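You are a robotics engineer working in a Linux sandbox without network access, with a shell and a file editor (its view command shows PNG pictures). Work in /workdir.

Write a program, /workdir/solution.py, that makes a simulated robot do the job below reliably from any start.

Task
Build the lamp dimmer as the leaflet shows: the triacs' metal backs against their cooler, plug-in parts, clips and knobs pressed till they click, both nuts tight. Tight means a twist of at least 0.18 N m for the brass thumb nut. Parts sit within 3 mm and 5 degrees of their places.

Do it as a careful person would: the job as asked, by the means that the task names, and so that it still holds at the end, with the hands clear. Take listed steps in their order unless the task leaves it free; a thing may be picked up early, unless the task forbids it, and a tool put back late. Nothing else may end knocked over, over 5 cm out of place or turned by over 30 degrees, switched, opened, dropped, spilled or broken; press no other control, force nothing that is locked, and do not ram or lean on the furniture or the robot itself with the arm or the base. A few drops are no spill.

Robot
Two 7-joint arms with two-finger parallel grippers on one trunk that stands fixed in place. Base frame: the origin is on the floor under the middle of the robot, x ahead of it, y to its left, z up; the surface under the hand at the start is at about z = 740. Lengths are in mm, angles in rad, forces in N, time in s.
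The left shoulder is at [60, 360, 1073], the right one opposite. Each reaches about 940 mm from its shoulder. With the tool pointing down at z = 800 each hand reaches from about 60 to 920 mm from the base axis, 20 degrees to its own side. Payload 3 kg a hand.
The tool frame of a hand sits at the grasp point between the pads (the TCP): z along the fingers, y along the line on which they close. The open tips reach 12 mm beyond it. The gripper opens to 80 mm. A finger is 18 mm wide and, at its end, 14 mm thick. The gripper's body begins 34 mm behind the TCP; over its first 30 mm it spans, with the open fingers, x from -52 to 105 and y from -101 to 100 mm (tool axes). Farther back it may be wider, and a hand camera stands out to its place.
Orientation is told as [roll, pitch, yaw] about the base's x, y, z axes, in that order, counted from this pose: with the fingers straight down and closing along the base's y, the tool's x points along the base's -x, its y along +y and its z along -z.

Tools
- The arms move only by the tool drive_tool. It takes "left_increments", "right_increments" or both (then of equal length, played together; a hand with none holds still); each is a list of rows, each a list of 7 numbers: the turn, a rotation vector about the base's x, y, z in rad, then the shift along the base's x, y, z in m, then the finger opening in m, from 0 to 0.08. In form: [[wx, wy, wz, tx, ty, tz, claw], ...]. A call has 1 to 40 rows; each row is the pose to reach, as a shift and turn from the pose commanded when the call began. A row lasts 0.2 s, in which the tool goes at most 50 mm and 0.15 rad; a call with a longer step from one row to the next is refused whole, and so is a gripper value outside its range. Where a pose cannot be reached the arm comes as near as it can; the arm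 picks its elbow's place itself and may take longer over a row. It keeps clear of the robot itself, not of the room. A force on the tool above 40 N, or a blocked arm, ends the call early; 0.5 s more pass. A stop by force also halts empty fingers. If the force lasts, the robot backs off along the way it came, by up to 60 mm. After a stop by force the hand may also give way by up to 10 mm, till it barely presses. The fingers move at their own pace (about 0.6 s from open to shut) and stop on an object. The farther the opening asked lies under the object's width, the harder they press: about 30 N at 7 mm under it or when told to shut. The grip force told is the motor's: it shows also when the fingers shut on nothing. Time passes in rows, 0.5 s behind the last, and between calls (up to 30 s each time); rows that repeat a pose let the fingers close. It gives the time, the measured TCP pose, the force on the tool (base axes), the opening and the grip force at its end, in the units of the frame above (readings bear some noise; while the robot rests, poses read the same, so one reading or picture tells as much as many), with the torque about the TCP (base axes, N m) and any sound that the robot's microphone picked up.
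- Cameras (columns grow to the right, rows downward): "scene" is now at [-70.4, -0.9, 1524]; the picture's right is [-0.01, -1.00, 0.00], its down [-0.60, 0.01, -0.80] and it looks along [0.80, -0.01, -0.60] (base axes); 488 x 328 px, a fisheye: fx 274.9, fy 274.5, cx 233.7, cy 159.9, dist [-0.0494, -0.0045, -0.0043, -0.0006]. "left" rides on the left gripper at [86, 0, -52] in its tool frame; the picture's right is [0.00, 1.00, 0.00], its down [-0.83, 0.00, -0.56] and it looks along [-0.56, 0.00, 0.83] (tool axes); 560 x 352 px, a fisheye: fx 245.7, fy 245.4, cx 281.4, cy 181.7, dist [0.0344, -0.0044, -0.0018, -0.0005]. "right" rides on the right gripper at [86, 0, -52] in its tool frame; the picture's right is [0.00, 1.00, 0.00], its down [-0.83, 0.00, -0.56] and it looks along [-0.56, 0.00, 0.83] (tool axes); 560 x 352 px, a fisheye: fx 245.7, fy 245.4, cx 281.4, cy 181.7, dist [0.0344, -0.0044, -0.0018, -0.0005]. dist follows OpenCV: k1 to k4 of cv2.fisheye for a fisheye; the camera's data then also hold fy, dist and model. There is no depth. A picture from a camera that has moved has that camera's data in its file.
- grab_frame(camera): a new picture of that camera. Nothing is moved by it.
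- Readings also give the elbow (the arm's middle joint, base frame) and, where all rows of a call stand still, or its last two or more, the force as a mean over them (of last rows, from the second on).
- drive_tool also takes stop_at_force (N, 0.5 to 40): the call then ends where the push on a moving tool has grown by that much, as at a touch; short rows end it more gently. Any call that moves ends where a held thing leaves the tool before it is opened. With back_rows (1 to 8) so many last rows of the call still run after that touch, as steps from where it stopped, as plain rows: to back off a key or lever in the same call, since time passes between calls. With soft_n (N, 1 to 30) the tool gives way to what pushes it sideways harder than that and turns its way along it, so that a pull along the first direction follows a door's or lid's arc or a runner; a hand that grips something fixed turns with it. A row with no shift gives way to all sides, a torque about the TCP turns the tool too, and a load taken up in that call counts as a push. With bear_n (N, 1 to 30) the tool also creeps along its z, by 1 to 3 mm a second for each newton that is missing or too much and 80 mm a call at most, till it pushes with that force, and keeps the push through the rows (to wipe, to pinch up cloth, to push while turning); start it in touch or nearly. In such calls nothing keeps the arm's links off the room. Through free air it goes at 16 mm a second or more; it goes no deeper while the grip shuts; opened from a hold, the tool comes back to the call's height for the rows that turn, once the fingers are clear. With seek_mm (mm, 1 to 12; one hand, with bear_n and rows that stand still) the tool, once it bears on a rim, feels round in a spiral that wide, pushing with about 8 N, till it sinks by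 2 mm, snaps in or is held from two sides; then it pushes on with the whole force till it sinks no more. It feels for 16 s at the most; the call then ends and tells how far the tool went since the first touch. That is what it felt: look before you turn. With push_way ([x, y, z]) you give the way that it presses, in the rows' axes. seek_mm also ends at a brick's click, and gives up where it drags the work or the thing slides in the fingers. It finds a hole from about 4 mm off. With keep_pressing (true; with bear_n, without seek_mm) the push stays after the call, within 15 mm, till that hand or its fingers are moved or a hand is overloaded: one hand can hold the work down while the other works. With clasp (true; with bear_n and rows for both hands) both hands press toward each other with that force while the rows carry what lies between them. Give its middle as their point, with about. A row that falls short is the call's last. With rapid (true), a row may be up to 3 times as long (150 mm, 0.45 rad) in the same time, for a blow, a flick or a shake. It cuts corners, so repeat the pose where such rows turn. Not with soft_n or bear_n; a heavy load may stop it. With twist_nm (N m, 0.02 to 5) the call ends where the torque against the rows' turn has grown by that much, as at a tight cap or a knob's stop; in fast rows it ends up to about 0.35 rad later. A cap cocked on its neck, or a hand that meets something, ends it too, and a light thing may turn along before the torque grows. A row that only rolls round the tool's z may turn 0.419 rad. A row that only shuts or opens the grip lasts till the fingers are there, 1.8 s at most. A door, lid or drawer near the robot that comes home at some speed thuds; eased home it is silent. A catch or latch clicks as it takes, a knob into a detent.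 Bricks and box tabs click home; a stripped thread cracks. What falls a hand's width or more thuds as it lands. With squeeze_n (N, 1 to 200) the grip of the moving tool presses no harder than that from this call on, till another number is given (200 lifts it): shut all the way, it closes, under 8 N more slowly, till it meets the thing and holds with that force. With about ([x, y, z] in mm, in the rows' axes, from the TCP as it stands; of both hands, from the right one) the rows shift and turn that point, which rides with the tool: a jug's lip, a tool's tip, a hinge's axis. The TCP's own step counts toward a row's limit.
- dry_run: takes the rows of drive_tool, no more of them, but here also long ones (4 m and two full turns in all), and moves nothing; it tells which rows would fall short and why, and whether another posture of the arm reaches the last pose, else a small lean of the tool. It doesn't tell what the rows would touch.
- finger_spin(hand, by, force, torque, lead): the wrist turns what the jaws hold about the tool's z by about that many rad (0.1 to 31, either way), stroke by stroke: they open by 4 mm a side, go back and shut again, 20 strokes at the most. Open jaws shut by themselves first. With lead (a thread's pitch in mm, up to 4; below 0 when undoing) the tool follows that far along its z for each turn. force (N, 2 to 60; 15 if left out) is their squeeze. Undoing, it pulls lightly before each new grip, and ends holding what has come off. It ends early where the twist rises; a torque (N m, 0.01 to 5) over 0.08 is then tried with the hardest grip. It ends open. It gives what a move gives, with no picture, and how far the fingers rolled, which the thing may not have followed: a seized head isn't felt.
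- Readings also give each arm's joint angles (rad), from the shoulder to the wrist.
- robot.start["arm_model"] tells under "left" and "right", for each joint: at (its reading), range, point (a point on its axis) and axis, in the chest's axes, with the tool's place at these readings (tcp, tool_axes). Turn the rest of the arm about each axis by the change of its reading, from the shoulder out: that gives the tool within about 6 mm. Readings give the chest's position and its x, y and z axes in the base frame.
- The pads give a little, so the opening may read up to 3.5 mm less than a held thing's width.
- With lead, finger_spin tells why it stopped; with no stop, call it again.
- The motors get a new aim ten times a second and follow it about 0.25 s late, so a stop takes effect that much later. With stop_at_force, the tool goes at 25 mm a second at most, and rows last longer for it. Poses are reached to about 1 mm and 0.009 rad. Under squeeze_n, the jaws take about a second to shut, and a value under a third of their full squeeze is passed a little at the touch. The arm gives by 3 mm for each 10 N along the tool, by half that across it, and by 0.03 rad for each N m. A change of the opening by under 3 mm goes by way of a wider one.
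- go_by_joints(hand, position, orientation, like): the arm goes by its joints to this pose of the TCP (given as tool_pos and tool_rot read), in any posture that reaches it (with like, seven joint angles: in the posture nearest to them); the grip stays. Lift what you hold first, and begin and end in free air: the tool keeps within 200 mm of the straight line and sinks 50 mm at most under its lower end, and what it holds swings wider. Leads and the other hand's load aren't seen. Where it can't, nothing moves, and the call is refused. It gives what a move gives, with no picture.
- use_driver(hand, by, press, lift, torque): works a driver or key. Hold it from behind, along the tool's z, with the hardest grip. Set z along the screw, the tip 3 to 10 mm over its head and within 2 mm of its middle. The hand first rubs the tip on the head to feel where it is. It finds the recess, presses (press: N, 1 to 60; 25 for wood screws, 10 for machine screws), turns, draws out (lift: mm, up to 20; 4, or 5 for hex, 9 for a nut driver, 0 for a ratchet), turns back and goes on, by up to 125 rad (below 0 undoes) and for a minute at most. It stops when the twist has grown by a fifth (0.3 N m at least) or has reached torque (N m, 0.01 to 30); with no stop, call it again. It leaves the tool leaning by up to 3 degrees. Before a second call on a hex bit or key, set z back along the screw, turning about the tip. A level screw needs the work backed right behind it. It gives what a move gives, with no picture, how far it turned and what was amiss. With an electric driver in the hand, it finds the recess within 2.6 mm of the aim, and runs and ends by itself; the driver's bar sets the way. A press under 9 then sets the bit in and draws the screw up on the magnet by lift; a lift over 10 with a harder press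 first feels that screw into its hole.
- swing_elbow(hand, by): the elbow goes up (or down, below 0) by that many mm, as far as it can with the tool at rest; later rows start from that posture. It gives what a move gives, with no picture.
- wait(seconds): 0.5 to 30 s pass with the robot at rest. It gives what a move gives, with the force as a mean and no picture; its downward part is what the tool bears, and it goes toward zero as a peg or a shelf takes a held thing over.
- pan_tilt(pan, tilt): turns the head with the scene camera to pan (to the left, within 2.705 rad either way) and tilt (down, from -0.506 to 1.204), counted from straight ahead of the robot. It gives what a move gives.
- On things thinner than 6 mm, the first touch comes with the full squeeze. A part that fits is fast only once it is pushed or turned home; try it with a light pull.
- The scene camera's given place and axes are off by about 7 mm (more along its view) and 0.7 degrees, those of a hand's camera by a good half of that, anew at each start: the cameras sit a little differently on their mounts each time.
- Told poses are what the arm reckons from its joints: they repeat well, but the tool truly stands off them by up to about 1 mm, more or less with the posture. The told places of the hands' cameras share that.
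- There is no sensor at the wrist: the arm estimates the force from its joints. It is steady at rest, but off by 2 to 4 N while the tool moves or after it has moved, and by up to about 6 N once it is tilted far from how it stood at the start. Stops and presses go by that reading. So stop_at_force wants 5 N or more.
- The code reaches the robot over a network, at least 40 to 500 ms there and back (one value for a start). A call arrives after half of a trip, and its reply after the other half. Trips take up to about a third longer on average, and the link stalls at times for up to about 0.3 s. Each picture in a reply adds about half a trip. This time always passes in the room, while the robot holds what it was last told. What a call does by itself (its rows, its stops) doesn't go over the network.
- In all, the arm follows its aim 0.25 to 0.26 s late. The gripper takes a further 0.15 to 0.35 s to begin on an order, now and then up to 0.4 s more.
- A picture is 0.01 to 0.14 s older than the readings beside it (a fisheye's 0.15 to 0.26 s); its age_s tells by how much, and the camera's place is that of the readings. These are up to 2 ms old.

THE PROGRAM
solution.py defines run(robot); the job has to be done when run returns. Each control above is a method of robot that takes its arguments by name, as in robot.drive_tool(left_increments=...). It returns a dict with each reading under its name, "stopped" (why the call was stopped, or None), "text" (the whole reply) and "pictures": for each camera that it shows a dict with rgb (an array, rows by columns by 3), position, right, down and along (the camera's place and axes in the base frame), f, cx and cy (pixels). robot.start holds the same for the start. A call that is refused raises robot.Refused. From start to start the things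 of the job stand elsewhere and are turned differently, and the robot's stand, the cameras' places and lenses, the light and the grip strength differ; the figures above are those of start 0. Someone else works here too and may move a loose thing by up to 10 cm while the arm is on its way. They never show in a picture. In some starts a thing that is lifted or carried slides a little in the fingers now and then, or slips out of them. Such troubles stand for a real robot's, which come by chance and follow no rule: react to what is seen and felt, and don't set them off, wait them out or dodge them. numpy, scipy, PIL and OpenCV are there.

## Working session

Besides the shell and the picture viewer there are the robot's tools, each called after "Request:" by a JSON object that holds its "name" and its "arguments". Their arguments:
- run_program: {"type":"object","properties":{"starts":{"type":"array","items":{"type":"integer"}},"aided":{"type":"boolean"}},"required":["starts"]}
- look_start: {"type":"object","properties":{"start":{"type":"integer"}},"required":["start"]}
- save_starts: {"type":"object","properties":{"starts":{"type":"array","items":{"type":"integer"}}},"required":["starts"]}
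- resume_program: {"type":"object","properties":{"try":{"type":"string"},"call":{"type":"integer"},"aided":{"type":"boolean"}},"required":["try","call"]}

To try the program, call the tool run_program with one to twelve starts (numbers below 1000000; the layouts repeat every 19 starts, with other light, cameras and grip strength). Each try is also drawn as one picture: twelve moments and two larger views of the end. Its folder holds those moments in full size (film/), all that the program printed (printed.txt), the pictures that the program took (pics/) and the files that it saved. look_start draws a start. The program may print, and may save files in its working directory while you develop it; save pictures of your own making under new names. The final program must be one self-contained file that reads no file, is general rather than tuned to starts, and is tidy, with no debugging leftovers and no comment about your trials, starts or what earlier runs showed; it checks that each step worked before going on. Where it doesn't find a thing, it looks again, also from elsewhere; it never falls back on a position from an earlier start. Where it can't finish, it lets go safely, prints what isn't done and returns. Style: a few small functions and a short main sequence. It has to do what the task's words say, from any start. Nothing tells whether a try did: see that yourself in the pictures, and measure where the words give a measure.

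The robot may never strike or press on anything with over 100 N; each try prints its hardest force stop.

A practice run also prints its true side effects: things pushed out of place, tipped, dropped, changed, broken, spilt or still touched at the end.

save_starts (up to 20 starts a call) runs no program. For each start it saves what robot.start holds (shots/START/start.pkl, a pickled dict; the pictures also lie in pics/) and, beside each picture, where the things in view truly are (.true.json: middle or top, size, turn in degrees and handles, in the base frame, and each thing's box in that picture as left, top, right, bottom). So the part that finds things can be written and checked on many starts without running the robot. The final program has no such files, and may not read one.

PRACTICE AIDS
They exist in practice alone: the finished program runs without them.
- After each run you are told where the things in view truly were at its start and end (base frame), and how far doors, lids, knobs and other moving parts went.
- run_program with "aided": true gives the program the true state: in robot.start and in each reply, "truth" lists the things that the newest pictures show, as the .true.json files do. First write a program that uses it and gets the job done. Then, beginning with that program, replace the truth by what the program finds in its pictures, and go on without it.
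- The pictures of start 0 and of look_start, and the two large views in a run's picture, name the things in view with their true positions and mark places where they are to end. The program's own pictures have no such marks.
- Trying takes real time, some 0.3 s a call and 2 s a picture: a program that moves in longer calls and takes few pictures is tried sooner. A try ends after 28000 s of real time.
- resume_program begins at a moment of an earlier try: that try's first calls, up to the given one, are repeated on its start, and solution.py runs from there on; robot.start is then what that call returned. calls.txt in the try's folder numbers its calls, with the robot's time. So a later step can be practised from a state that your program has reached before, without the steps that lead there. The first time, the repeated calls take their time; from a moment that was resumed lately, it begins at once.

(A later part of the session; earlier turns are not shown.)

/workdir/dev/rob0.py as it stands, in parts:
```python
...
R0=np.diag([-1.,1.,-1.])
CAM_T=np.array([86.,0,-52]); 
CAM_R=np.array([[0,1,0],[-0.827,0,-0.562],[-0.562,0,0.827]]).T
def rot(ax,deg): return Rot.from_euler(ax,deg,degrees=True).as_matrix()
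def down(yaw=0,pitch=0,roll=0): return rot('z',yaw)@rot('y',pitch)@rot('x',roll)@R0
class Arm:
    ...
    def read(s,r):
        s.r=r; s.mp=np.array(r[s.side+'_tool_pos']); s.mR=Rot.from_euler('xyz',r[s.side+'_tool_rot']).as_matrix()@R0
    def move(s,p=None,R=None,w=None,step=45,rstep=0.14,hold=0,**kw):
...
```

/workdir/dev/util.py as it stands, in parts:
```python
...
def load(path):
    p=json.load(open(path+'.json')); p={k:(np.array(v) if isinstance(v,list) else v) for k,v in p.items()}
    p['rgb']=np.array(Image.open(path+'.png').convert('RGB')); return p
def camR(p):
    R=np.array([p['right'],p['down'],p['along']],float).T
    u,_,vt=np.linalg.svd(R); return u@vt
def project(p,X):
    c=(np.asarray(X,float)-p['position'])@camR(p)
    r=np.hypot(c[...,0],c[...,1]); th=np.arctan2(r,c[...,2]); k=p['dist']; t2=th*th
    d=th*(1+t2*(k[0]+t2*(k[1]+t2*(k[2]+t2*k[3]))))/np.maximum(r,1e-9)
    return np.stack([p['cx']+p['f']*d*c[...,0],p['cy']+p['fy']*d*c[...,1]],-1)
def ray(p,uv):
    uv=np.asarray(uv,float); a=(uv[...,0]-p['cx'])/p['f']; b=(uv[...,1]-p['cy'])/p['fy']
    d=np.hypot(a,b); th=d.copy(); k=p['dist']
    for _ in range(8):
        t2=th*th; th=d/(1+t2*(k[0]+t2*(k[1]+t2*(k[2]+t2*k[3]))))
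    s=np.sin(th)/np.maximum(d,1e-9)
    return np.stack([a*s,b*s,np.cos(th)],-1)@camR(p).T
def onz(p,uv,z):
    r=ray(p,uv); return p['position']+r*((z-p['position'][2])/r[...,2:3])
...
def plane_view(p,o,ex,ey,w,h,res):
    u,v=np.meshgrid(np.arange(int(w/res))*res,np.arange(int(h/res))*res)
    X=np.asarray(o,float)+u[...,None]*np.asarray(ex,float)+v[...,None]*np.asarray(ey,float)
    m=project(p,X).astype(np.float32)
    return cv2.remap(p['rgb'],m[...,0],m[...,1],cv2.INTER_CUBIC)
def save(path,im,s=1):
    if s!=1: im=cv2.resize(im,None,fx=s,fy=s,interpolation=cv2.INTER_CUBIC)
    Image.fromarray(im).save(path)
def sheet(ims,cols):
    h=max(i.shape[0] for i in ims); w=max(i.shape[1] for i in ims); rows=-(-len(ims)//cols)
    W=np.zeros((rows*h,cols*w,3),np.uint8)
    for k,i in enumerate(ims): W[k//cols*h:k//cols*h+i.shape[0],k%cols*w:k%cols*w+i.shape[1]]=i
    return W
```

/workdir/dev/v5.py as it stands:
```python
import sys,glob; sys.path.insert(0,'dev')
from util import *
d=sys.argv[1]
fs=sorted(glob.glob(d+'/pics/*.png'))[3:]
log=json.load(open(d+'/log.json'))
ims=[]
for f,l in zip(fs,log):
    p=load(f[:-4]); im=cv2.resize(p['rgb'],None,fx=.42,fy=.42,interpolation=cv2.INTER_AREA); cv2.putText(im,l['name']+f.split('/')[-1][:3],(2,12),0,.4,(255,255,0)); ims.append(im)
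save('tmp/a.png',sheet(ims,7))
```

View /workdir/tmp/a.png

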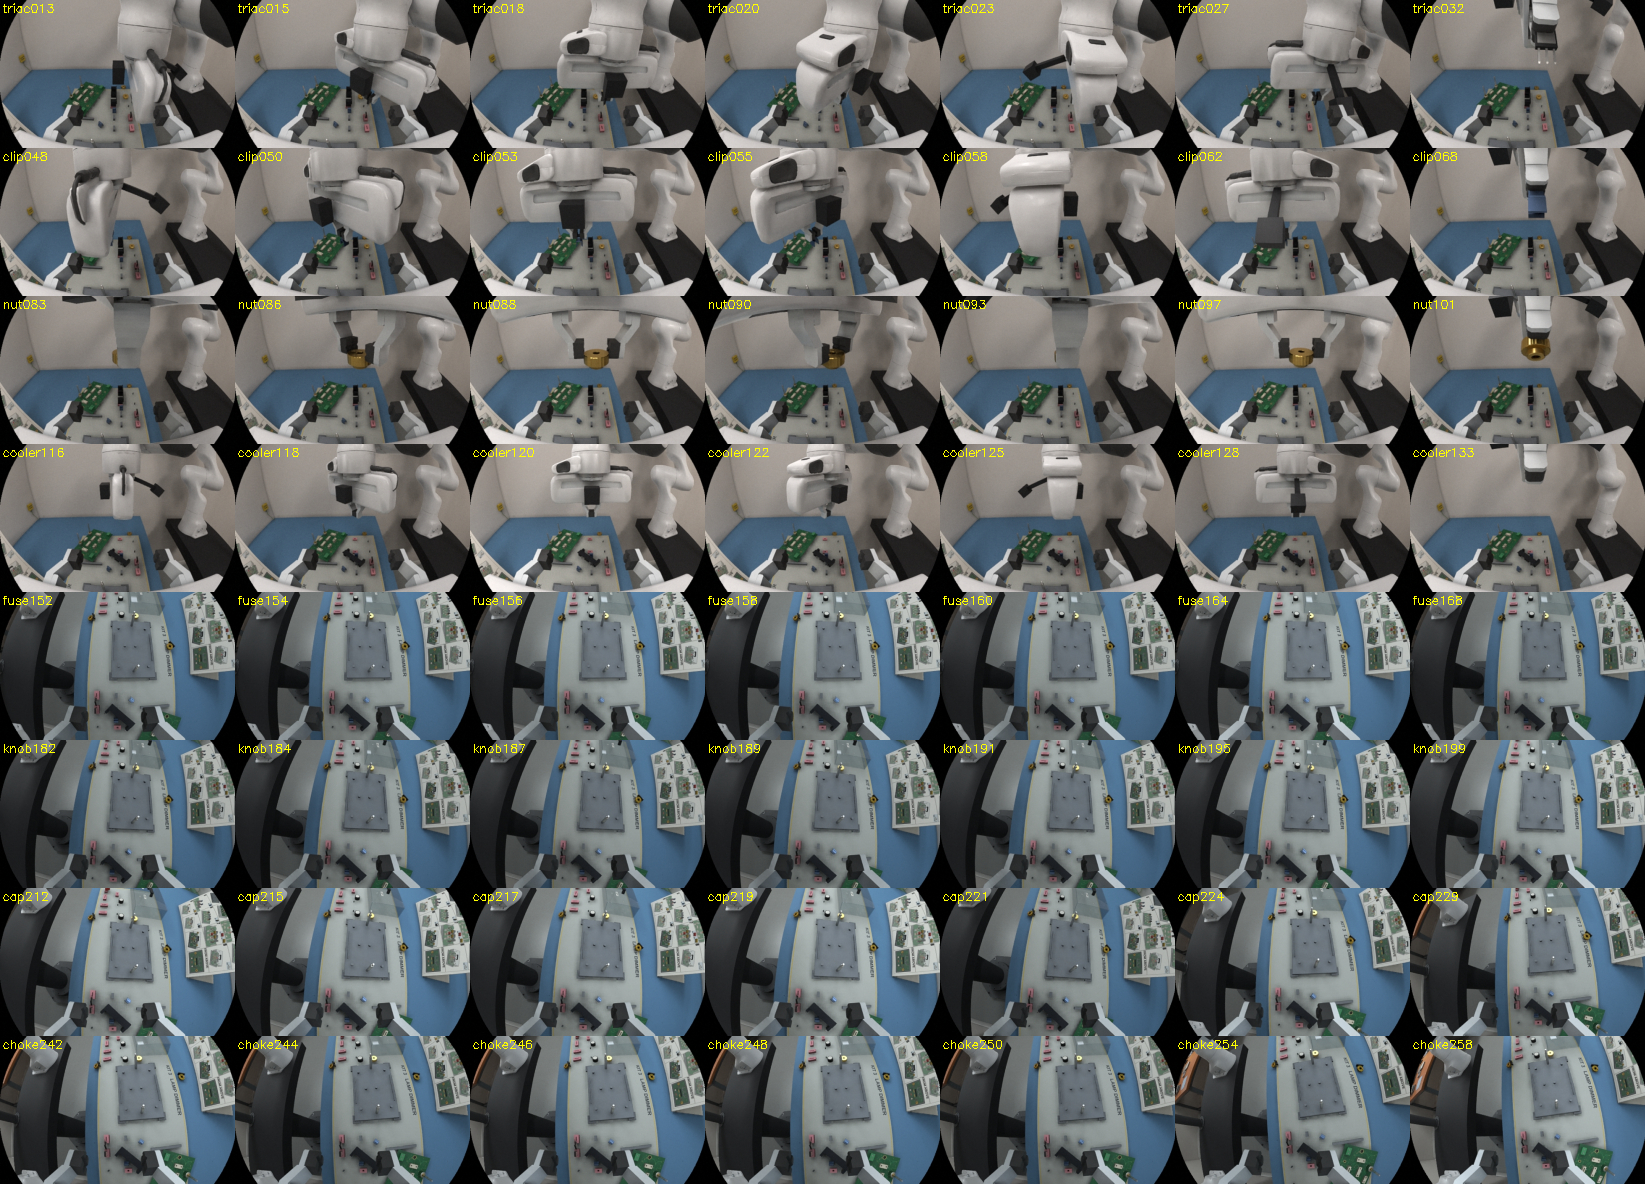

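```bash
cd /workdir
cat > dev/kin0.py <<'EOF'
CHEST=np.array([0,0,1073.])
def expm(axis,a):
    K=np.array([[0,-axis[2],axis[1]],[axis[2],0,-axis[0]],[-axis[1],axis[0],0]])
    return np.eye(3)+np.sin(a)*K+(1-np.cos(a))*K@K
class Chain:
    def __init__(s,m):
        s.at=np.array(m['at']); s.lim=np.array(m['range']); s.pt=np.array(m['point'])+CHEST
        s.ax=np.array(m['axis']); s.ax/=np.linalg.norm(s.ax,axis=1)[:,None]
        s.tcp=np.array(m['tcp'])+CHEST; u,_,v=np.linalg.svd(np.array(m['tool_axes']).T); s.R=u@v
    def fk(s,q):
        R=np.eye(3); t=np.zeros(3); P=[];A=[]
        for p,a,d in zip(s.pt,s.ax,q-s.at):
            P.append(R@p+t); A.append(R@a); E=expm(a,d); t=t+R@(p-E@p); R=R@E
        return R@s.tcp+t,R@s.R,np.array(P),np.array(A)
    def ik(s,p,R,q0):
        q=np.array(q0,float); ref=np.array([0,0,0,2.,0,1.1,-.8]); W=np.array([.05,.02,1,.02,.05,.05,.01])
        for i in range(60):
            fp,fR,P,A=s.fk(q)
            e=np.r_[(p-fp)/300,Rot.from_matrix(R@fR.T).as_rotvec()]
            J=np.vstack([np.cross(A,fp-P).T/300,A.T])
            over=np.maximum(q-(s.lim[:,1]-.3),0)+np.minimum(q-(s.lim[:,0]+.3),0)
            Wd=W+10*(over!=0); g=W*(ref-q)-10*over; k=1e-3
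            dq=np.linalg.solve(J.T@J+k*np.diag(Wd)+1e-4*np.eye(7),J.T@e+k*g)
            dq*=min(1,.4/np.abs(dq).max()); q=np.clip(q+dq,s.lim[:,0]+.03,s.lim[:,1]-.03)
            if np.abs(dq).max()<1e-3: break
        return q,np.linalg.norm(e)
def goto(arm,p,R):
    if not hasattr(arm,'ch'): arm.ch=Chain(arm.robot.start['arm_model'][arm.side])
    q0=np.array(arm.r[arm.side+'_joint angles']); best=None
    for q7 in (q0[6],-2.6,-.8,1.):
        q,e=arm.ch.ik(np.array(p,float),R,np.r_[q0[:2],0,q0[3],0,1.1,q7])
        c=e*100+np.abs(q-q0).sum()*.1+abs(q[2])
        if best is None or c<best[0]: best=(c,q,e)
    _,q,e=best
    r=arm.robot.go_by_joints(hand=arm.side,position=[float(v) for v in p],orientation=Rot.from_matrix(R@R0.T).as_euler('xyz').tolist(),like=q.tolist())
    arm.read(r); arm.p=np.array(p,float); arm.R=R
    print('goto',arm.side,np.round(p),'e %.4f'%e,q.round(2),(np.array(r[arm.side+'_joint angles'])-q).round(2),(arm.mp-p).round(1),np.degrees(Rot.from_matrix(arm.mR@R.T).magnitude()).round(2),r['time'],r['stopped'] or '')
    return r
EOF
cat dev/rob0.py dev/kin0.py > solution.py
cat >> solution.py <<'EOF'
import json
def run(robot):
    L=Arm(robot,'left'); Rr=Arm(robot,'right')
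    log=[]
    def show(name,H,V,pos,yaw,w,sq,dz=15):
        s=1 if V is L else -1
        home=[500,-s*220,1100]
        goto(H,[pos[0],pos[1],900],down(yaw)); H.move(w=w,hold=2)
        H.move(pos,hold=1,step=25)
        r=H.move(w=0,hold=6,squeeze_n=sq); print(name,r[H.side+'_width'],r[H.side+'_grip_force'])
        H.move([pos[0],pos[1],900],step=20)
        goto(H,home,down(0))
        H.move([500,-s*15,1100])
        H.move([500,-s*5,1052+dz])
        for y in [0,s*45,s*90,s*135]:
            H.move(R=down(y),hold=3)
            robot.grab_frame(camera=V.side)
            log.append(dict(name=name,cam=V.side,p=H.mp.tolist(),R=H.mR.tolist(),w=H.r[H.side+'_width']))
        H.move([500,-s*15,1100],down(s*90)); H.move(R=down(0))
        H.move([500,-s*15,1055+dz],down(0,0,s*50),hold=3)
        robot.grab_frame(camera=V.side)
        log.append(dict(name=name,cam=V.side,p=H.mp.tolist(),R=H.mR.tolist(),w=H.r[H.side+'_width']))
        H.move(home); 
        goto(H,[pos[0],pos[1],900],down(yaw))
        H.move(np.array(pos)+[0,0,.7],step=20)
        H.move(w=w,hold=3); H.move([pos[0],pos[1],900])
    goto(Rr,[500,-250,1050],down(0))
    r=goto(L,[500,200,985],down(90,90)); print(r['text'])
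    L.move([500,15,985])
    show('triac',Rr,L,[440,-140,787],90,30,20,18)
    show('clip',Rr,L,[499,-174,778],1,36,15,18)
    show('cooler',Rr,L,[501,-240,795],90,50,30,25)
    Rr.move([500,-250,1000])
    L.move([500,250,1000]); goto(L,[500,300,1000],down(0))
    goto(Rr,[500,-200,985],down(-90,90)); Rr.move([500,-15,985])
    show('fuse',L,Rr,[446,396,782],31-90,35,20)
    show('knob',L,Rr,[519,207,768],0,45,20,10)
    show('cap',L,Rr,[453,479,753.5],-41-90,50,20,8)
    show('choke',L,Rr,[700,77,763],43,50,20,8)
    json.dump(log,open('log.json','w'))
EOF
```

```text
(no output)
```

Request:
{"name": "run_program", "arguments": {"starts": [18]}}

```text
start 18: the program ran to its end; ended at 330 s after 183 calls; force stops 2, the hardest at 40 N; side effects: none; picture: runs/006_start18/film.png
truly, at the start (base frame, mm): dimmer board middle [632.0, -249.0, 795.0], turned 67.0 degrees; triac cooler middle [501.0, -240.0, 771.0], turned -90.0 degrees; dimmer cover middle [617.0, 325.0, 794.0], turned -90.0 degrees; power triac middle [440.0, -95.0, 766.0], turned -90.0 degrees; power triac middle [440.0, -140.0, 766.0], turned -90.0 degrees; spring clip middle [547.0, -109.0, 761.0], turned 139.0 degrees; spring clip middle [499.0, -174.0, 761.0], turned -179.0 degrees; ring choke middle [401.0, 201.0, 753.0], turned 6.0 degrees; ring choke middle [700.0, 77.0, 755.0], turned 43.0 degrees; mains capacitor middle [453.0, 479.0, 745.0], turned -41.0 degrees; mains capacitor middle [524.0, 481.0, 745.0], turned 119.0 degrees; plug-in fuse middle [446.0, 396.0, 764.0], turned 31.0 degrees; brass thumb nut middle [448.0, -251.0, 755.0], turned -53.0 degrees; brass thumb nut middle [452.0, -325.0, 749.0], turned 54.0 degrees; dimmer knob middle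 [519.0, 207.0, 756.0], turned -118.0 degrees; dimmer knob middle [517.0, 310.0, 756.0], turned 75.0 degrees
truly, at the end (base frame, mm): dimmer board middle [632.0, -249.0, 795.0], turned 67.0 degrees; triac cooler middle [481.0, -241.0, 766.0], turned -90.0 degrees; dimmer cover middle [617.0, 326.0, 794.0], turned -90.0 degrees; power triac middle [440.0, -95.0, 766.0], turned -90.0 degrees; power triac middle [440.0, -140.0, 766.0], turned -90.0 degrees; spring clip middle [547.0, -109.0, 761.0], turned 139.0 degrees; spring clip middle [499.0, -174.0, 761.0], turned -179.0 degrees; ring choke middle [401.0, 201.0, 753.0], turned 6.0 degrees; ring choke middle [700.0, 77.0, 755.0], turned 43.0 degrees; mains capacitor middle [453.0, 479.0, 745.0], turned -41.0 degrees; mains capacitor middle [524.0, 481.0, 745.0], turned 119.0 degrees; plug-in fuse middle [446.0, 396.0, 764.0], turned 31.0 degrees; brass thumb nut middle [447.0, -251.0, 755.0], turned -53.0 degrees; brass thumb nut middle [452.0, -325.0, 749.0], turned 54.0 degrees; dimmer knob middle [519.0, 207.0, 756.0], turned -116.0 degrees; dimmer knob middle [517.0, 310.0, 756.0], turned 75.0 degrees
0.7 -0.2] 0.3 94.5 
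cooler 0.0 20.9
goto right [ 500 -220 1100] e 0.0000 [ 0.29 -0.28  0.02  2.3   0.01  1.12  0.3 ] [-0.01 -0.    0.01  0.   -0.   -0.    0.  ] [-0.1 -0.6  0.1] 0.26 105.5 
goto right [ 501 -240  900] e 0.0001 [ 0.25  0.03  0.01  2.54 -0.    0.57 -1.3 ] [-0.03 -0.    0.03  0.   -0.   -0.   -0.  ] [ 0.  -0.2  0.4] 0.12 130.6 
goto left [ 500  300 1000] e 0.0000 [ 0.13 -0.21  0.01  2.51  0.    0.85  0.13] [-0.02  0.    0.02 -0.    0.01  0.01 -0.  ] [ 0.  -0.4  0.2] 0.26 141.7 
goto right [ 500 -200  985] e 0.0001 [-0.12  0.22  0.01  2.44  1.47  1.62  0.48] [ 0.01 -0.   -0.01  0.    0.    0.    0.  ] [-0.2  0.1 -0.2] 0.02 145.2 
goto left [446 396 900] e 0.0003 [-0.09 -0.15 -0.    2.76 -0.    0.53 -1.12] [ 0.05 -0.   -0.05  0.   -0.02 -0.    0.01] [-0.1  0.2  0.4] 0.17 149.3 
fuse 23.5 15.5
goto left [ 500  220 1100] e 0.0000 [ 0.29 -0.28  0.02  2.3   0.01  1.12  0.3 ] [-0.01  0.    0.02 -0.   -0.    0.   -0.  ] [ 0.1 -0.6  0.4] 0.33 160.9 
goto left [446 396 900] e 0.0003 [-0.09 -0.15 -0.    2.76 -0.    0.53 -1.12] [ 0.    0.   -0.   -0.   -0.    0.01  0.01] [0.1 0.1 0.1] 0.29 186.1 
goto left [519 207 900] e 0.0001 [ 0.31  0.1   0.01  2.45 -0.    0.59  0.32] [-0.03  0.    0.03 -0.   -0.01  0.    0.01] [-0.1 -0.1  0.4] 0.33 193.8 
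knob 21.6 16.3
goto left [ 500  220 1100] e 0.0000 [ 0.29 -0.28  0.02  2.3   0.01  1.12  0.3 ] [-0.03  0.    0.03 -0.    0.01  0.   -0.  ] [-0.1  0.4 -0.3] 0.13 204.0 
goto left [519 207 900] e 0.0001 [ 0.31  0.1   0.01  2.45 -0.    0.59  0.32] [-0.04 -0.    0.04  0.    0.   -0.   -0.01] [-0.5  0.1  0.1] 0.29 228.2 
goto left [453 479 900] e 0.0001 [-0.28 -0.08 -0.02  2.69 -0.    0.54 -2.58] [ 0.03 -0.   -0.04  0.   -0.   -0.    0.  ] [-0.1  0.2  0.4] 0.13 238.1 
cap 25.9 15.8
goto left [ 500  220 1100] e 0.0000 [ 0.29 -0.28  0.02  2.3   0.01  1.12  0.3 ] [-0.02  0.    0.02 -0.    0.    0.   -0.01] [0.1 0.1 0.4] 0.56 252.2 
goto left [453 479 900] e 0.0001 [-0.28 -0.08 -0.02  2.69 -0.    0.54 -2.58] [ 0.05 -0.   -0.05  0.   -0.01  0.    0.01] [-0.2 -0.1  0.2] 0.16 277.6 
goto left [700  77 900] e 0.0000 [ 0.41  0.65  0.01  1.58 -0.01  0.92  1.17] [ 0.   -0.   -0.01  0.    0.   -0.   -0.  ] [ 0.4 -0.1  0.6] 0.16 289.0 
choke 27.6 16.3
goto left [ 500  220 1100] e 0.0000 [ 0.29 -0.28  0.02  2.3   0.01  1.12  0.3 ] [ 0. -0. -0.  0. -0. -0.  0.] [-0.5  0.1  0.4] 0.28 300.2 
goto left [700  77 900] e 0.0000 [ 0.41  0.65  0.01  1.58 -0.01  0.92  1.17] [ 0.01 -0.   -0.01  0.01  0.   -0.01 -0.  ] [0.1 0.1 0.4] 0.31 324.9
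```

```bash
cd /workdir; grep -n -B1 -A1 -E "STOP|^(triac|clip|cooler)" runs/006_start18/printed.txt | cut -c1-200; python3 dev/v5.py runs/006_start18
```

```text
25-goto right [ 440 -140  900] e 0.0001 [ 0.5  -0.01  0.02  2.6   0.    0.55 -1.05] [-0.07  0.    0.07 -0.    0.    0.   -0.01] [ 0.3  0.4 -0.1] 0.29 8.5 
26:triac 4.3 16.4
27-goto right [ 500 -220 1100] e 0.0000 [ 0.29 -0.28  0.02  2.3   0.01  1.12  0.3 ] [-0.01  0.    0.01 -0.    0.01  0.   -0.01] [-0.3  0.3 -0.1] 0.31 19.7 
--
29-goto right [ 499 -174  900] e 0.0001 [ 0.38  0.08  0.02  2.47 -0.    0.59  0.39] [-0.1   0.    0.1  -0.   -0.01  0.    0.01] [ 0.2 -0.2  0. ] 0.11 52.7 
30:STOP stopped in row 6 (right hand): the force on the tool passed its limit at 40 N (the readings are from after the stop); the commanded pose is now the measured one
31:clip 0.0 20.5
32-goto right [ 500 -220 1100] e 0.0000 [ 0.29 -0.28  0.02  2.3   0.01  1.12  0.3 ] [-0.01 -0.    0.    0.    0.   -0.   -0.  ] [-0.1 -0.5  0.5] 0.26 62.6 
33-goto right [ 499 -174  900] e 0.0001 [ 0.38  0.08  0.02  2.47 -0.    0.59  0.39] [-0.03 -0.    0.03  0.   -0.   -0.    0.01] [0.  0.2 0.3] 0.21 86.1 
34:STOP stopped in row 7 (right hand): the force on the tool passed its limit at 40 N (the readings are from after the stop); the commanded pose is now the measured one
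35-goto right [ 501 -240  900] e 0.0001 [ 0.25  0.03  0.01  2.54 -0.    0.57 -1.3 ] [-0.05  0.    0.05  0.    0.   -0.   -0.  ] [ 0.2 -0.7 -0.2] 0.3 94.5 
36:cooler 0.0 20.9
37-goto right [ 500 -220 1100] e 0.0000 [ 0.29 -0.28  0.02  2.3   0.01  1.12  0.3 ] [-0.01 -0.    0.01  0.   -0.   -0.    0.  ] [-0.1 -0.6  0.1] 0.26 105.5 
```

View /workdir/tmp/a.png

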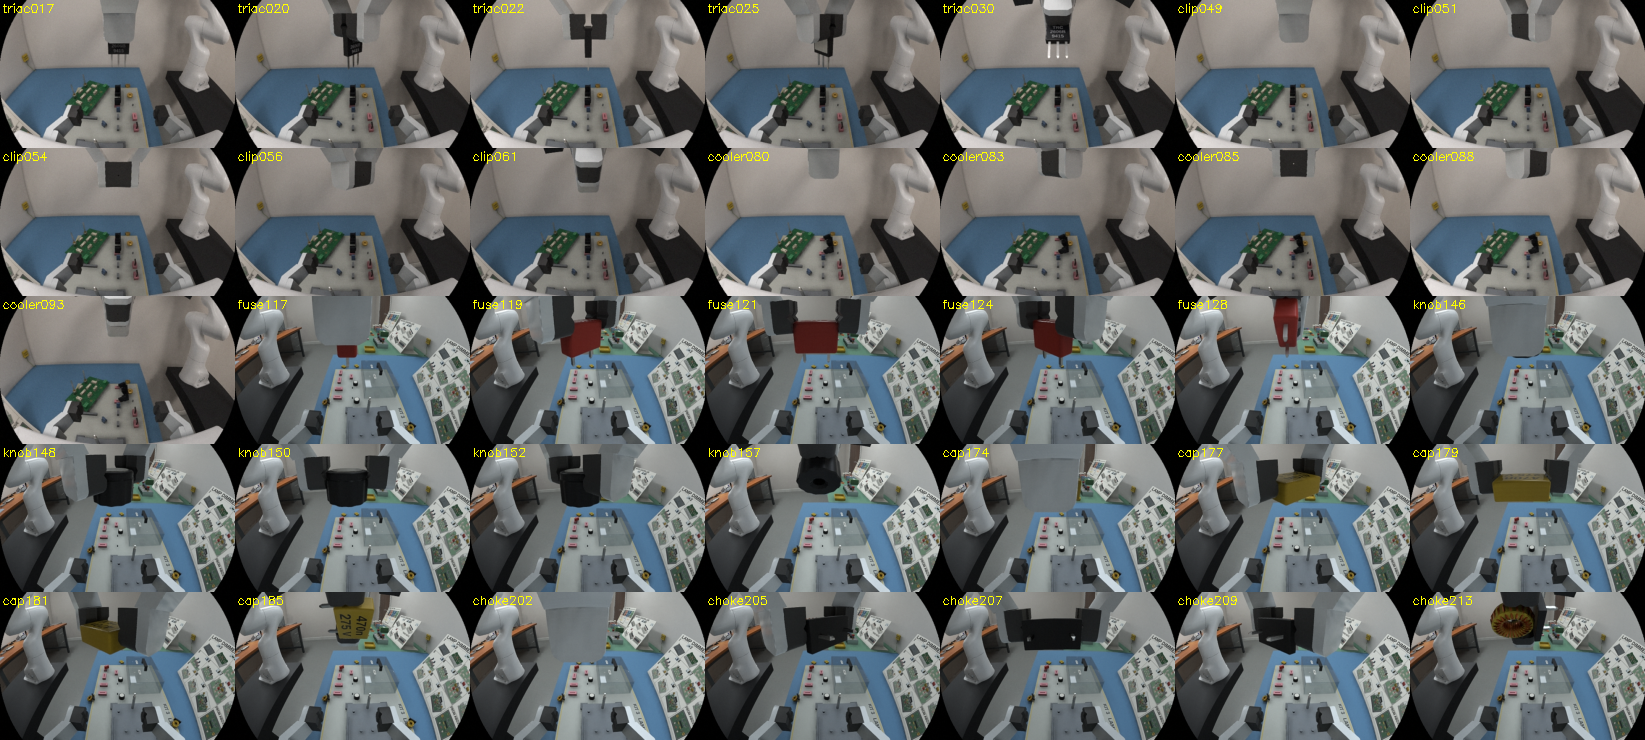

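```bash
cd /workdir; python3 -c "
import sys,glob; sys.path.insert(0,'dev')
from util import *
import os
d='runs/006_start18/pics/'
ims=[]
for n in ['017_left','020_left','022_left','025_left','030_left','119_right','121_right','128_right','150_right','157_right','177_right','179_right','185_right','205_right','207_right','213_right']:
    p=load(d+n); ims.append(cv2.resize((255*(p['rgb'][0:170,195:365]/255)**.6).astype(np.uint8),None,fx=2.4,fy=2.4,interpolation=cv2.INTER_CUBIC))
print(load(d+'022_left')['position'],load(d+'121_right')['position'],load(d+'121_right')['f'],load(d+'022_left')['f'])
save('tmp/a.png',sheet(ims,4))
"
```

```text
[ 500.2   66.5 1069.7] [ 500.3  -67.3 1072. ] 245.7 245.7
```

View /workdir/tmp/a.png

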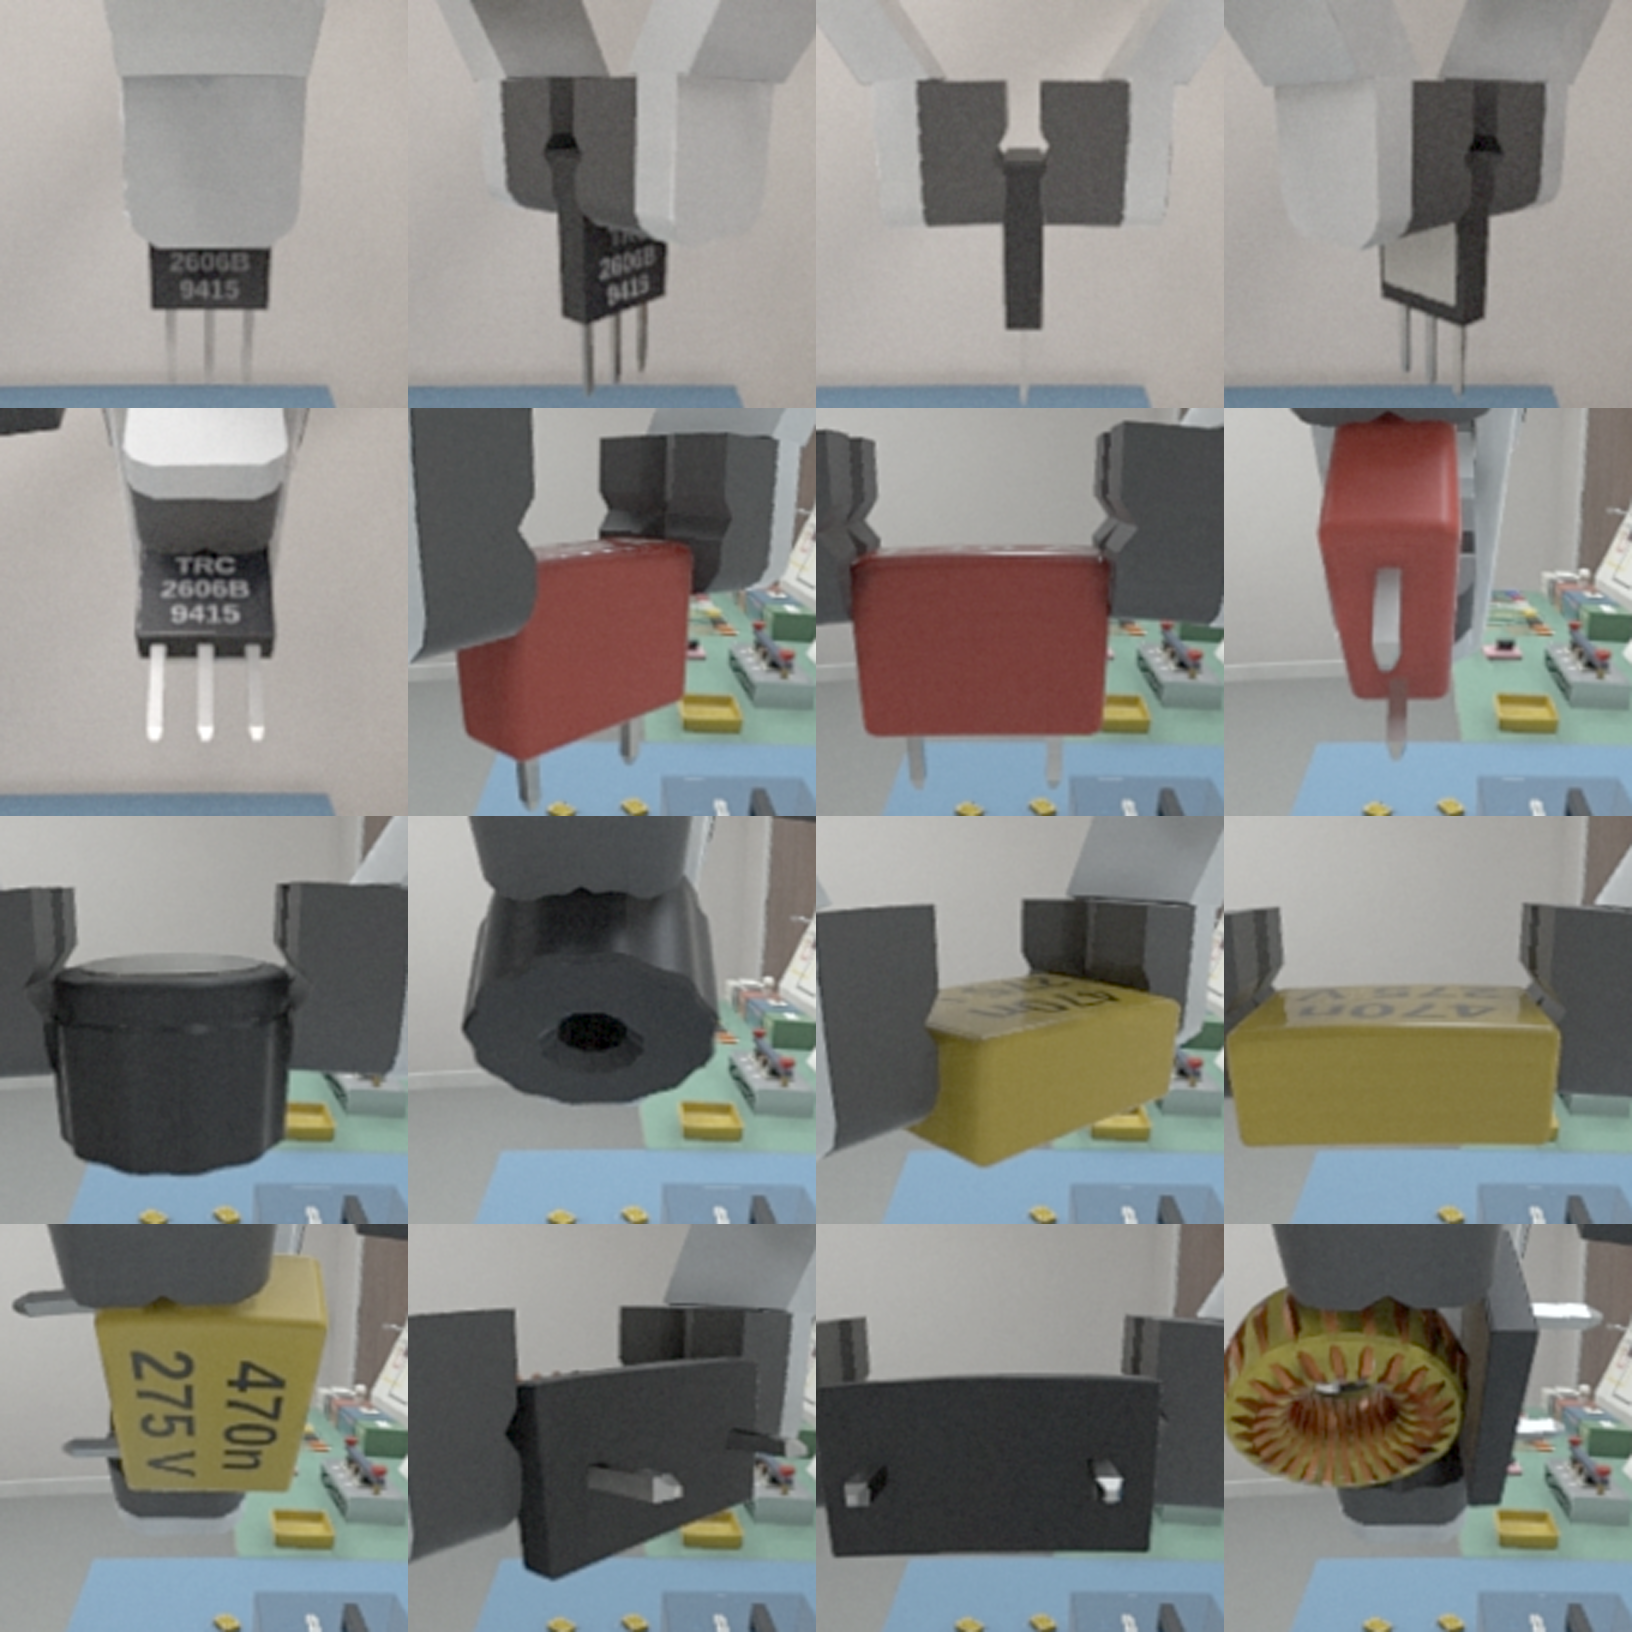

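```bash
cd /workdir
cat dev/rob0.py dev/kin0.py > solution.py
cat >> solution.py <<'EOF'
import json
def run(robot):
    L=Arm(robot,'left'); Rr=Arm(robot,'right')
    log=[]
    def view(A,name,target,dist,yaw,pitch,w=80,off=12):
        R=down(yaw,pitch); d=R@rot('y',off)@CAM_R[:,2]
        c=np.array(target)-d*dist; p=c-R@CAM_T
        goto(A,p,R); A.move(w=w,hold=3)
        robot.grab_frame(camera=A.side)
        log.append(dict(name=name,cam=A.side,p=A.mp.tolist(),R=A.mR.tolist(),w=A.r[A.side+'_width']))
    C=np.array([555,15,760.])
    goto(L,[500,350,1050],down(0))
    for yaw,pitch,dist,w in [(0,0,240,80),(0,22,170,60),(60,10,200,40),(120,10,200,20),(170,10,200,0),(-70,10,200,80),(0,-20,260,80)]:
        view(Rr,'base',C,dist,yaw,pitch,w)
    B=np.array([660,-283,765.])
    for dx,dy in [(30,45),(30,-45),(-25,-45),(-25,45)]:
        view(Rr,'board',B+[dx,dy,0],110,0,22)
    view(Rr,'board',B,230,0,22)
    for yaw in (0,60,120,180):
        view(Rr,'board',B+[0,0,20],210,yaw,-20)
    view(Rr,'hold',[470,-170,755],150,0,22); view(Rr,'hold',[470,-290,755],150,0,22)
    goto(Rr,[500,-350,1050],down(0))
    for yaw,pitch,dist,w in [(0,0,240,80),(0,22,170,60),(-60,10,200,40),(-120,10,200,20),(-170,10,200,0),(70,10,200,80),(0,-20,260,80)]:
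        view(L,'base',C,dist,yaw,pitch,w)
    view(L,'hold',[470,200,755],150,0,22); view(L,'hold',[470,330,755],150,0,22)
    for yaw,pitch,dist in [(0,22,200),(-54,0,220),(36,0,220),(-144,0,220),(-54,22,120)]:
        view(L,'cover',[647,374,820],dist,yaw,pitch)
    json.dump(log,open('log.json','w'))
EOF
sed -i "s/    print('goto'/    if e>.002 or r['stopped']: print('goto'/" dev/kin0.py solution.py
```

```text
(no output)
```

Request:
{"name": "run_program", "arguments": {"starts": [11]}}

```text
start 11: the program ran to its end; ended at 145 s after 98 calls; force stops 0; side effects: none; picture: runs/007_start11/film.png
truly, at the start (base frame, mm): dimmer board middle [660.0, -283.0, 795.0], turned -91.0 degrees; triac cooler middle [506.0, -270.0, 767.0], turned -94.0 degrees; dimmer cover middle [647.0, 374.0, 792.0], turned -54.0 degrees; power triac middle [440.0, -145.0, 766.0], turned -90.0 degrees; power triac middle [440.0, -190.0, 766.0], turned -90.0 degrees; spring clip middle [476.0, -161.0, 761.0], turned 14.0 degrees; spring clip middle [463.0, -227.0, 761.0], turned -113.0 degrees; ring choke middle [408.0, 231.0, 755.0], turned 65.0 degrees; ring choke middle [397.0, 415.0, 747.0], turned 168.0 degrees; mains capacitor middle [651.0, 165.0, 753.0], turned -7.0 degrees; mains capacitor middle [454.0, 53.0, 753.0], turned -3.0 degrees; plug-in fuse middle [477.0, 403.0, 750.0], turned 94.0 degrees; brass thumb nut middle [369.0, -301.0, 747.0], turned -173.0 degrees; brass thumb nut middle [445.0, -337.0, 755.0], turned -169.0 degrees; dimmer knob middle [481.0, 190.0, 756.0], turned -50.0 degrees; dimmer knob middle [503.0, 235.0, 756.0], turned -90.0 degrees
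truly, at the end (base frame, mm): dimmer board middle [660.0, -283.0, 795.0], turned -91.0 degrees; triac cooler middle [506.0, -270.0, 767.0], turned -94.0 degrees; dimmer cover middle [647.0, 374.0, 792.0], turned -54.0 degrees; power triac middle [440.0, -145.0, 766.0], turned -90.0 degrees; power triac middle [440.0, -190.0, 766.0], turned -90.0 degrees; spring clip middle [476.0, -161.0, 761.0], turned 14.0 degrees; spring clip middle [463.0, -227.0, 761.0], turned -113.0 degrees; ring choke middle [408.0, 231.0, 755.0], turned 65.0 degrees; ring choke middle [397.0, 415.0, 747.0], turned 168.0 degrees; mains capacitor middle [651.0, 165.0, 753.0], turned -7.0 degrees; mains capacitor middle [454.0, 53.0, 753.0], turned -3.0 degrees; plug-in fuse middle [477.0, 403.0, 750.0], turned 94.0 degrees; brass thumb nut middle [369.0, -301.0, 747.0], turned -173.0 degrees; brass thumb nut middle [445.0, -337.0, 755.0], turned -169.0 degrees; dimmer knob middle [481.0, 190.0, 756.0], turned -50.0 degrees; dimmer knob middle [503.0, 235.0, 756.0], turned -90.0 degrees
```

```bash
cd /workdir; cat > dev/ba.py <<'EOF'
import sys,glob; sys.path.insert(0,'dev')
from util import *
from scipy.optimize import least_squares
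from scipy.spatial.transform import Rotation as Rot
def loadrun(d):
    fs=sorted(glob.glob(d+'/pics/*.png'))[3:]; log=json.load(open(d+'/log.json'))
    P=[]
    for f,l in zip(fs,log):
        p=load(f[:-4]); p.update(name=l['name'],cam=l['cam'],tp=np.array(l['p']),tR=np.array(l['R']),w=l['w'],file=f); P.append(p)
    return P
def fix(p,c):
    q=dict(p); R=camR(p); q['position']=p['position']+R@c[:3]; R=R@Rot.from_rotvec(c[3:6]).as_matrix()
    q['right'],q['down'],q['along']=R.T
    if len(c)>6: q['f']=p['f']*(1+c[6]); q['fy']=p['fy']*(1+c[6])
    return q
if __name__=='__main__':
    d=sys.argv[1]; P=loadrun(d); sift=cv2.SIFT_create(contrastThreshold=.015)
    cal={'left':np.zeros(6),'right':np.zeros(6)}
    for it in range(2):
        F=[]
        for p in P:
            q=fix(p,cal[p['cam']]); r=ray(q,[280,150]); c=onz(q,[280,150],756); o=c-[200,200,0]
            im=cv2.cvtColor(plane_view(q,o,[0,1,0],[1,0,0],400,400,.6),cv2.COLOR_RGB2GRAY)
            k,de=sift.detectAndCompute(im,None); X=np.array([o+[a.pt[1]*.6,a.pt[0]*.6,0] for a in k]); uv=project(q,X)
            ok=(uv[:,1]>5)&(uv[:,1]<235)&(np.hypot(uv[:,0]-280,uv[:,1]-180)<250)&np.array([a.size<9 for a in k])
            F.append((X[ok],uv[ok],de[ok]))
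        M=[]
        for i in range(len(P)):
            for j in range(i):
                if min(len(F[i][0]),len(F[j][0]))<5 or np.linalg.norm(P[i]['position']-P[j]['position'])<30: continue
                m=[a for a,b in cv2.BFMatcher().knnMatch(F[i][2],F[j][2],2) if a.distance<.7*b.distance and np.linalg.norm(F[i][0][a.queryIdx]-F[j][0][a.trainIdx])<25]
                if len(m)>3: M.append((i,j,F[i][1][[a.queryIdx for a in m]],F[j][1][[a.trainIdx for a in m]]))
        def res(x):
            Q=[fix(p,x[:6] if p['cam']=='left' else x[6:12]) for p in P]; out=[]
            for i,j,a,b in M:
                ra=ray(Q[i],a); rb=ray(Q[j],b); n=np.cross(ra,rb); n/=np.linalg.norm(n,axis=1)[:,None]
                out.append(n@(Q[i]['position']-Q[j]['position']))
            return np.r_[np.concatenate(out),x[:3]*.1,x[6:9]*.1]
        s=least_squares(res,np.r_[cal['left'],cal['right']],loss='cauchy',f_scale=.5,x_scale=[1,1,1,.005,.005,.005]*2)
        cal={'left':s.x[:6],'right':s.x[6:12]}
        C=np.linalg.inv(s.jac.T@s.jac)
        print(len(s.fun),np.median(abs(s.fun)),s.x.round(4),(np.sqrt(np.diag(C))*.4).round(4))
    pickle.dump(cal,open(d+'/cal.pkl','wb'))
EOF
python3 dev/ba.py runs/007_start11; python3 dev/v5.py runs/007_start11
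```

```text
3672 0.2923255382622709 [ 1.3681e+00 -1.5643e+00 -6.2470e+00 -9.0000e-04  6.0000e-03  6.0000e-04
 -8.8680e-01  5.6717e+00 -4.8360e-01  3.5000e-03 -2.0000e-04  2.1000e-03] [0.1021 0.0972 0.1264 0.0004 0.0004 0.0002 0.0565 0.0595 0.1117 0.0003
 0.0002 0.0002]
3697 0.2916229337930501 [ 1.1632e+00 -1.4939e+00 -6.2553e+00 -7.0000e-04  6.8000e-03  6.0000e-04
 -8.6540e-01  5.7485e+00 -5.9200e-01  3.9000e-03 -3.0000e-04  2.1000e-03] [0.1008 0.094  0.1356 0.0004 0.0003 0.0002 0.056  0.0632 0.1181 0.0003
 0.0002 0.0002]
```

View /workdir/tmp/a.png

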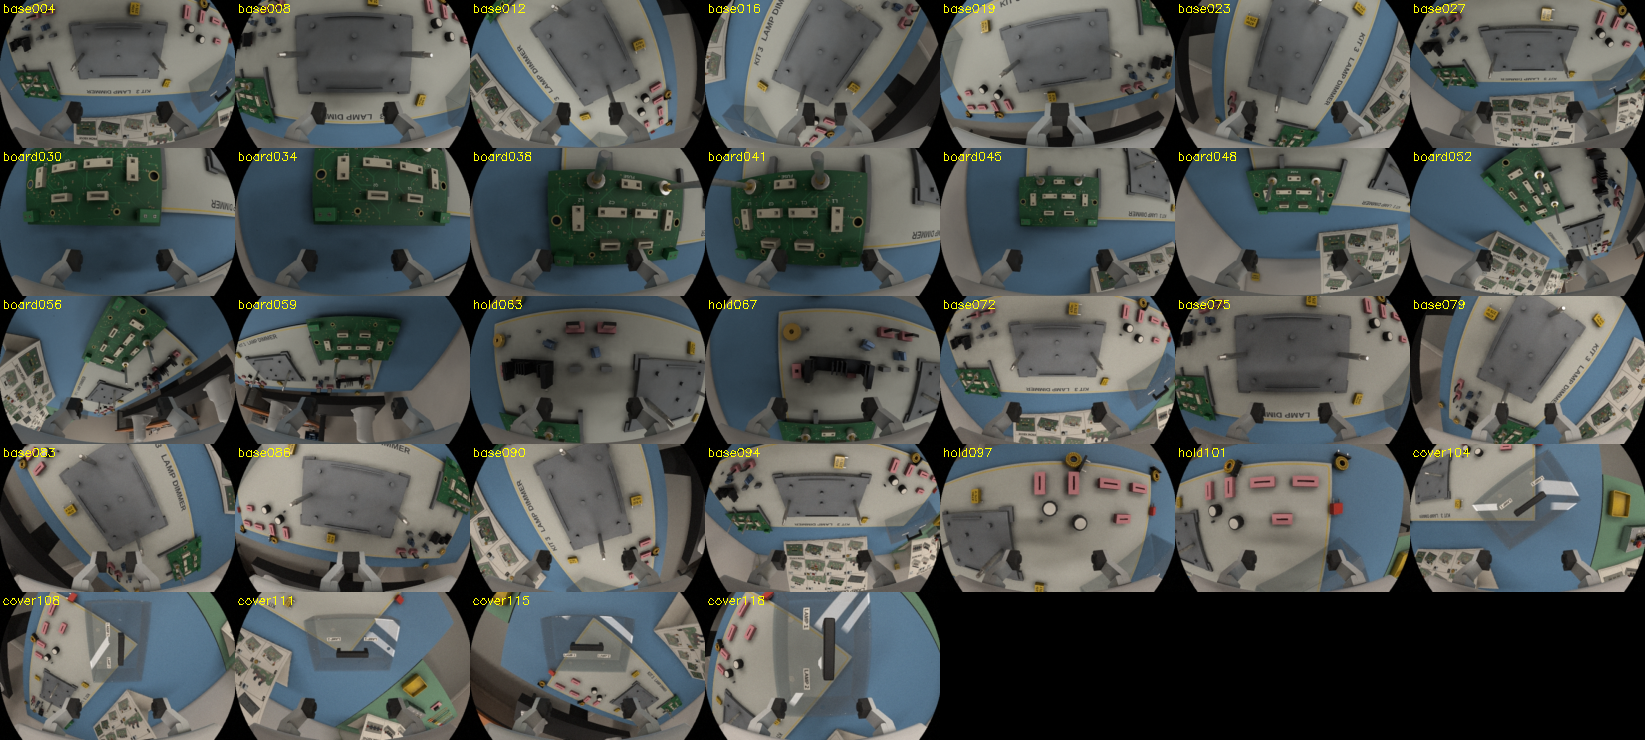

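```bash
cd /workdir; cat >> dev/util.py <<'EOF'
def gridded(p,o,ex,ey,x0,x1,y0,y1,res,step=10,gamma=.7):
    o=np.asarray(o,float); ex=np.asarray(ex,float); ey=np.asarray(ey,float)
    im=plane_view(p,o+ex*x0+ey*y0,ex,ey,x1-x0,y1-y0,res); im=(255*(im/255)**gamma).astype(np.uint8)
    for u in range(int(np.ceil(x0/step))*step,int(x1),step):
        cv2.putText(im,str(u),(int((u-x0)/res)-6,11),0,.36,(255,255,0))
        for v in range(int(np.ceil(y0/step))*step,int(y1),step):
            cv2.drawMarker(im,(int(round((u-x0)/res)),int(round((v-y0)/res))),(255,0,0),cv2.MARKER_CROSS,5)
    for v in range(int(np.ceil(y0/step))*step,int(y1),step): cv2.putText(im,str(v),(0,int((v-y0)/res)+4),0,.36,(255,255,0))
    return im
EOF
python3 -c "
import sys; sys.path.insert(0,'dev')
from ba import *
d='runs/007_start11'; P=loadrun(d); cal=pickle.load(open(d+'/cal.pkl','rb')); P=[fix(p,cal[p['cam']]) for p in P]
a=np.radians(-91); ex=np.array([np.cos(a),np.sin(a),0]); ey=np.array([-np.sin(a),np.cos(a),0])
save('tmp/a.png',sheet([gridded(P[11],[660,-283,759.6],ex,ey,-102,102,-66,66,.14)]+[np.hstack([gridded(P[9],[660,-283,769],ex,ey,-102,0,-55,50,.14),gridded(P[10],[660,-283,769],ex,ey,0,102,-55,50,.14)])[:,:1457]],1))
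"
```

```text
(no output)
```

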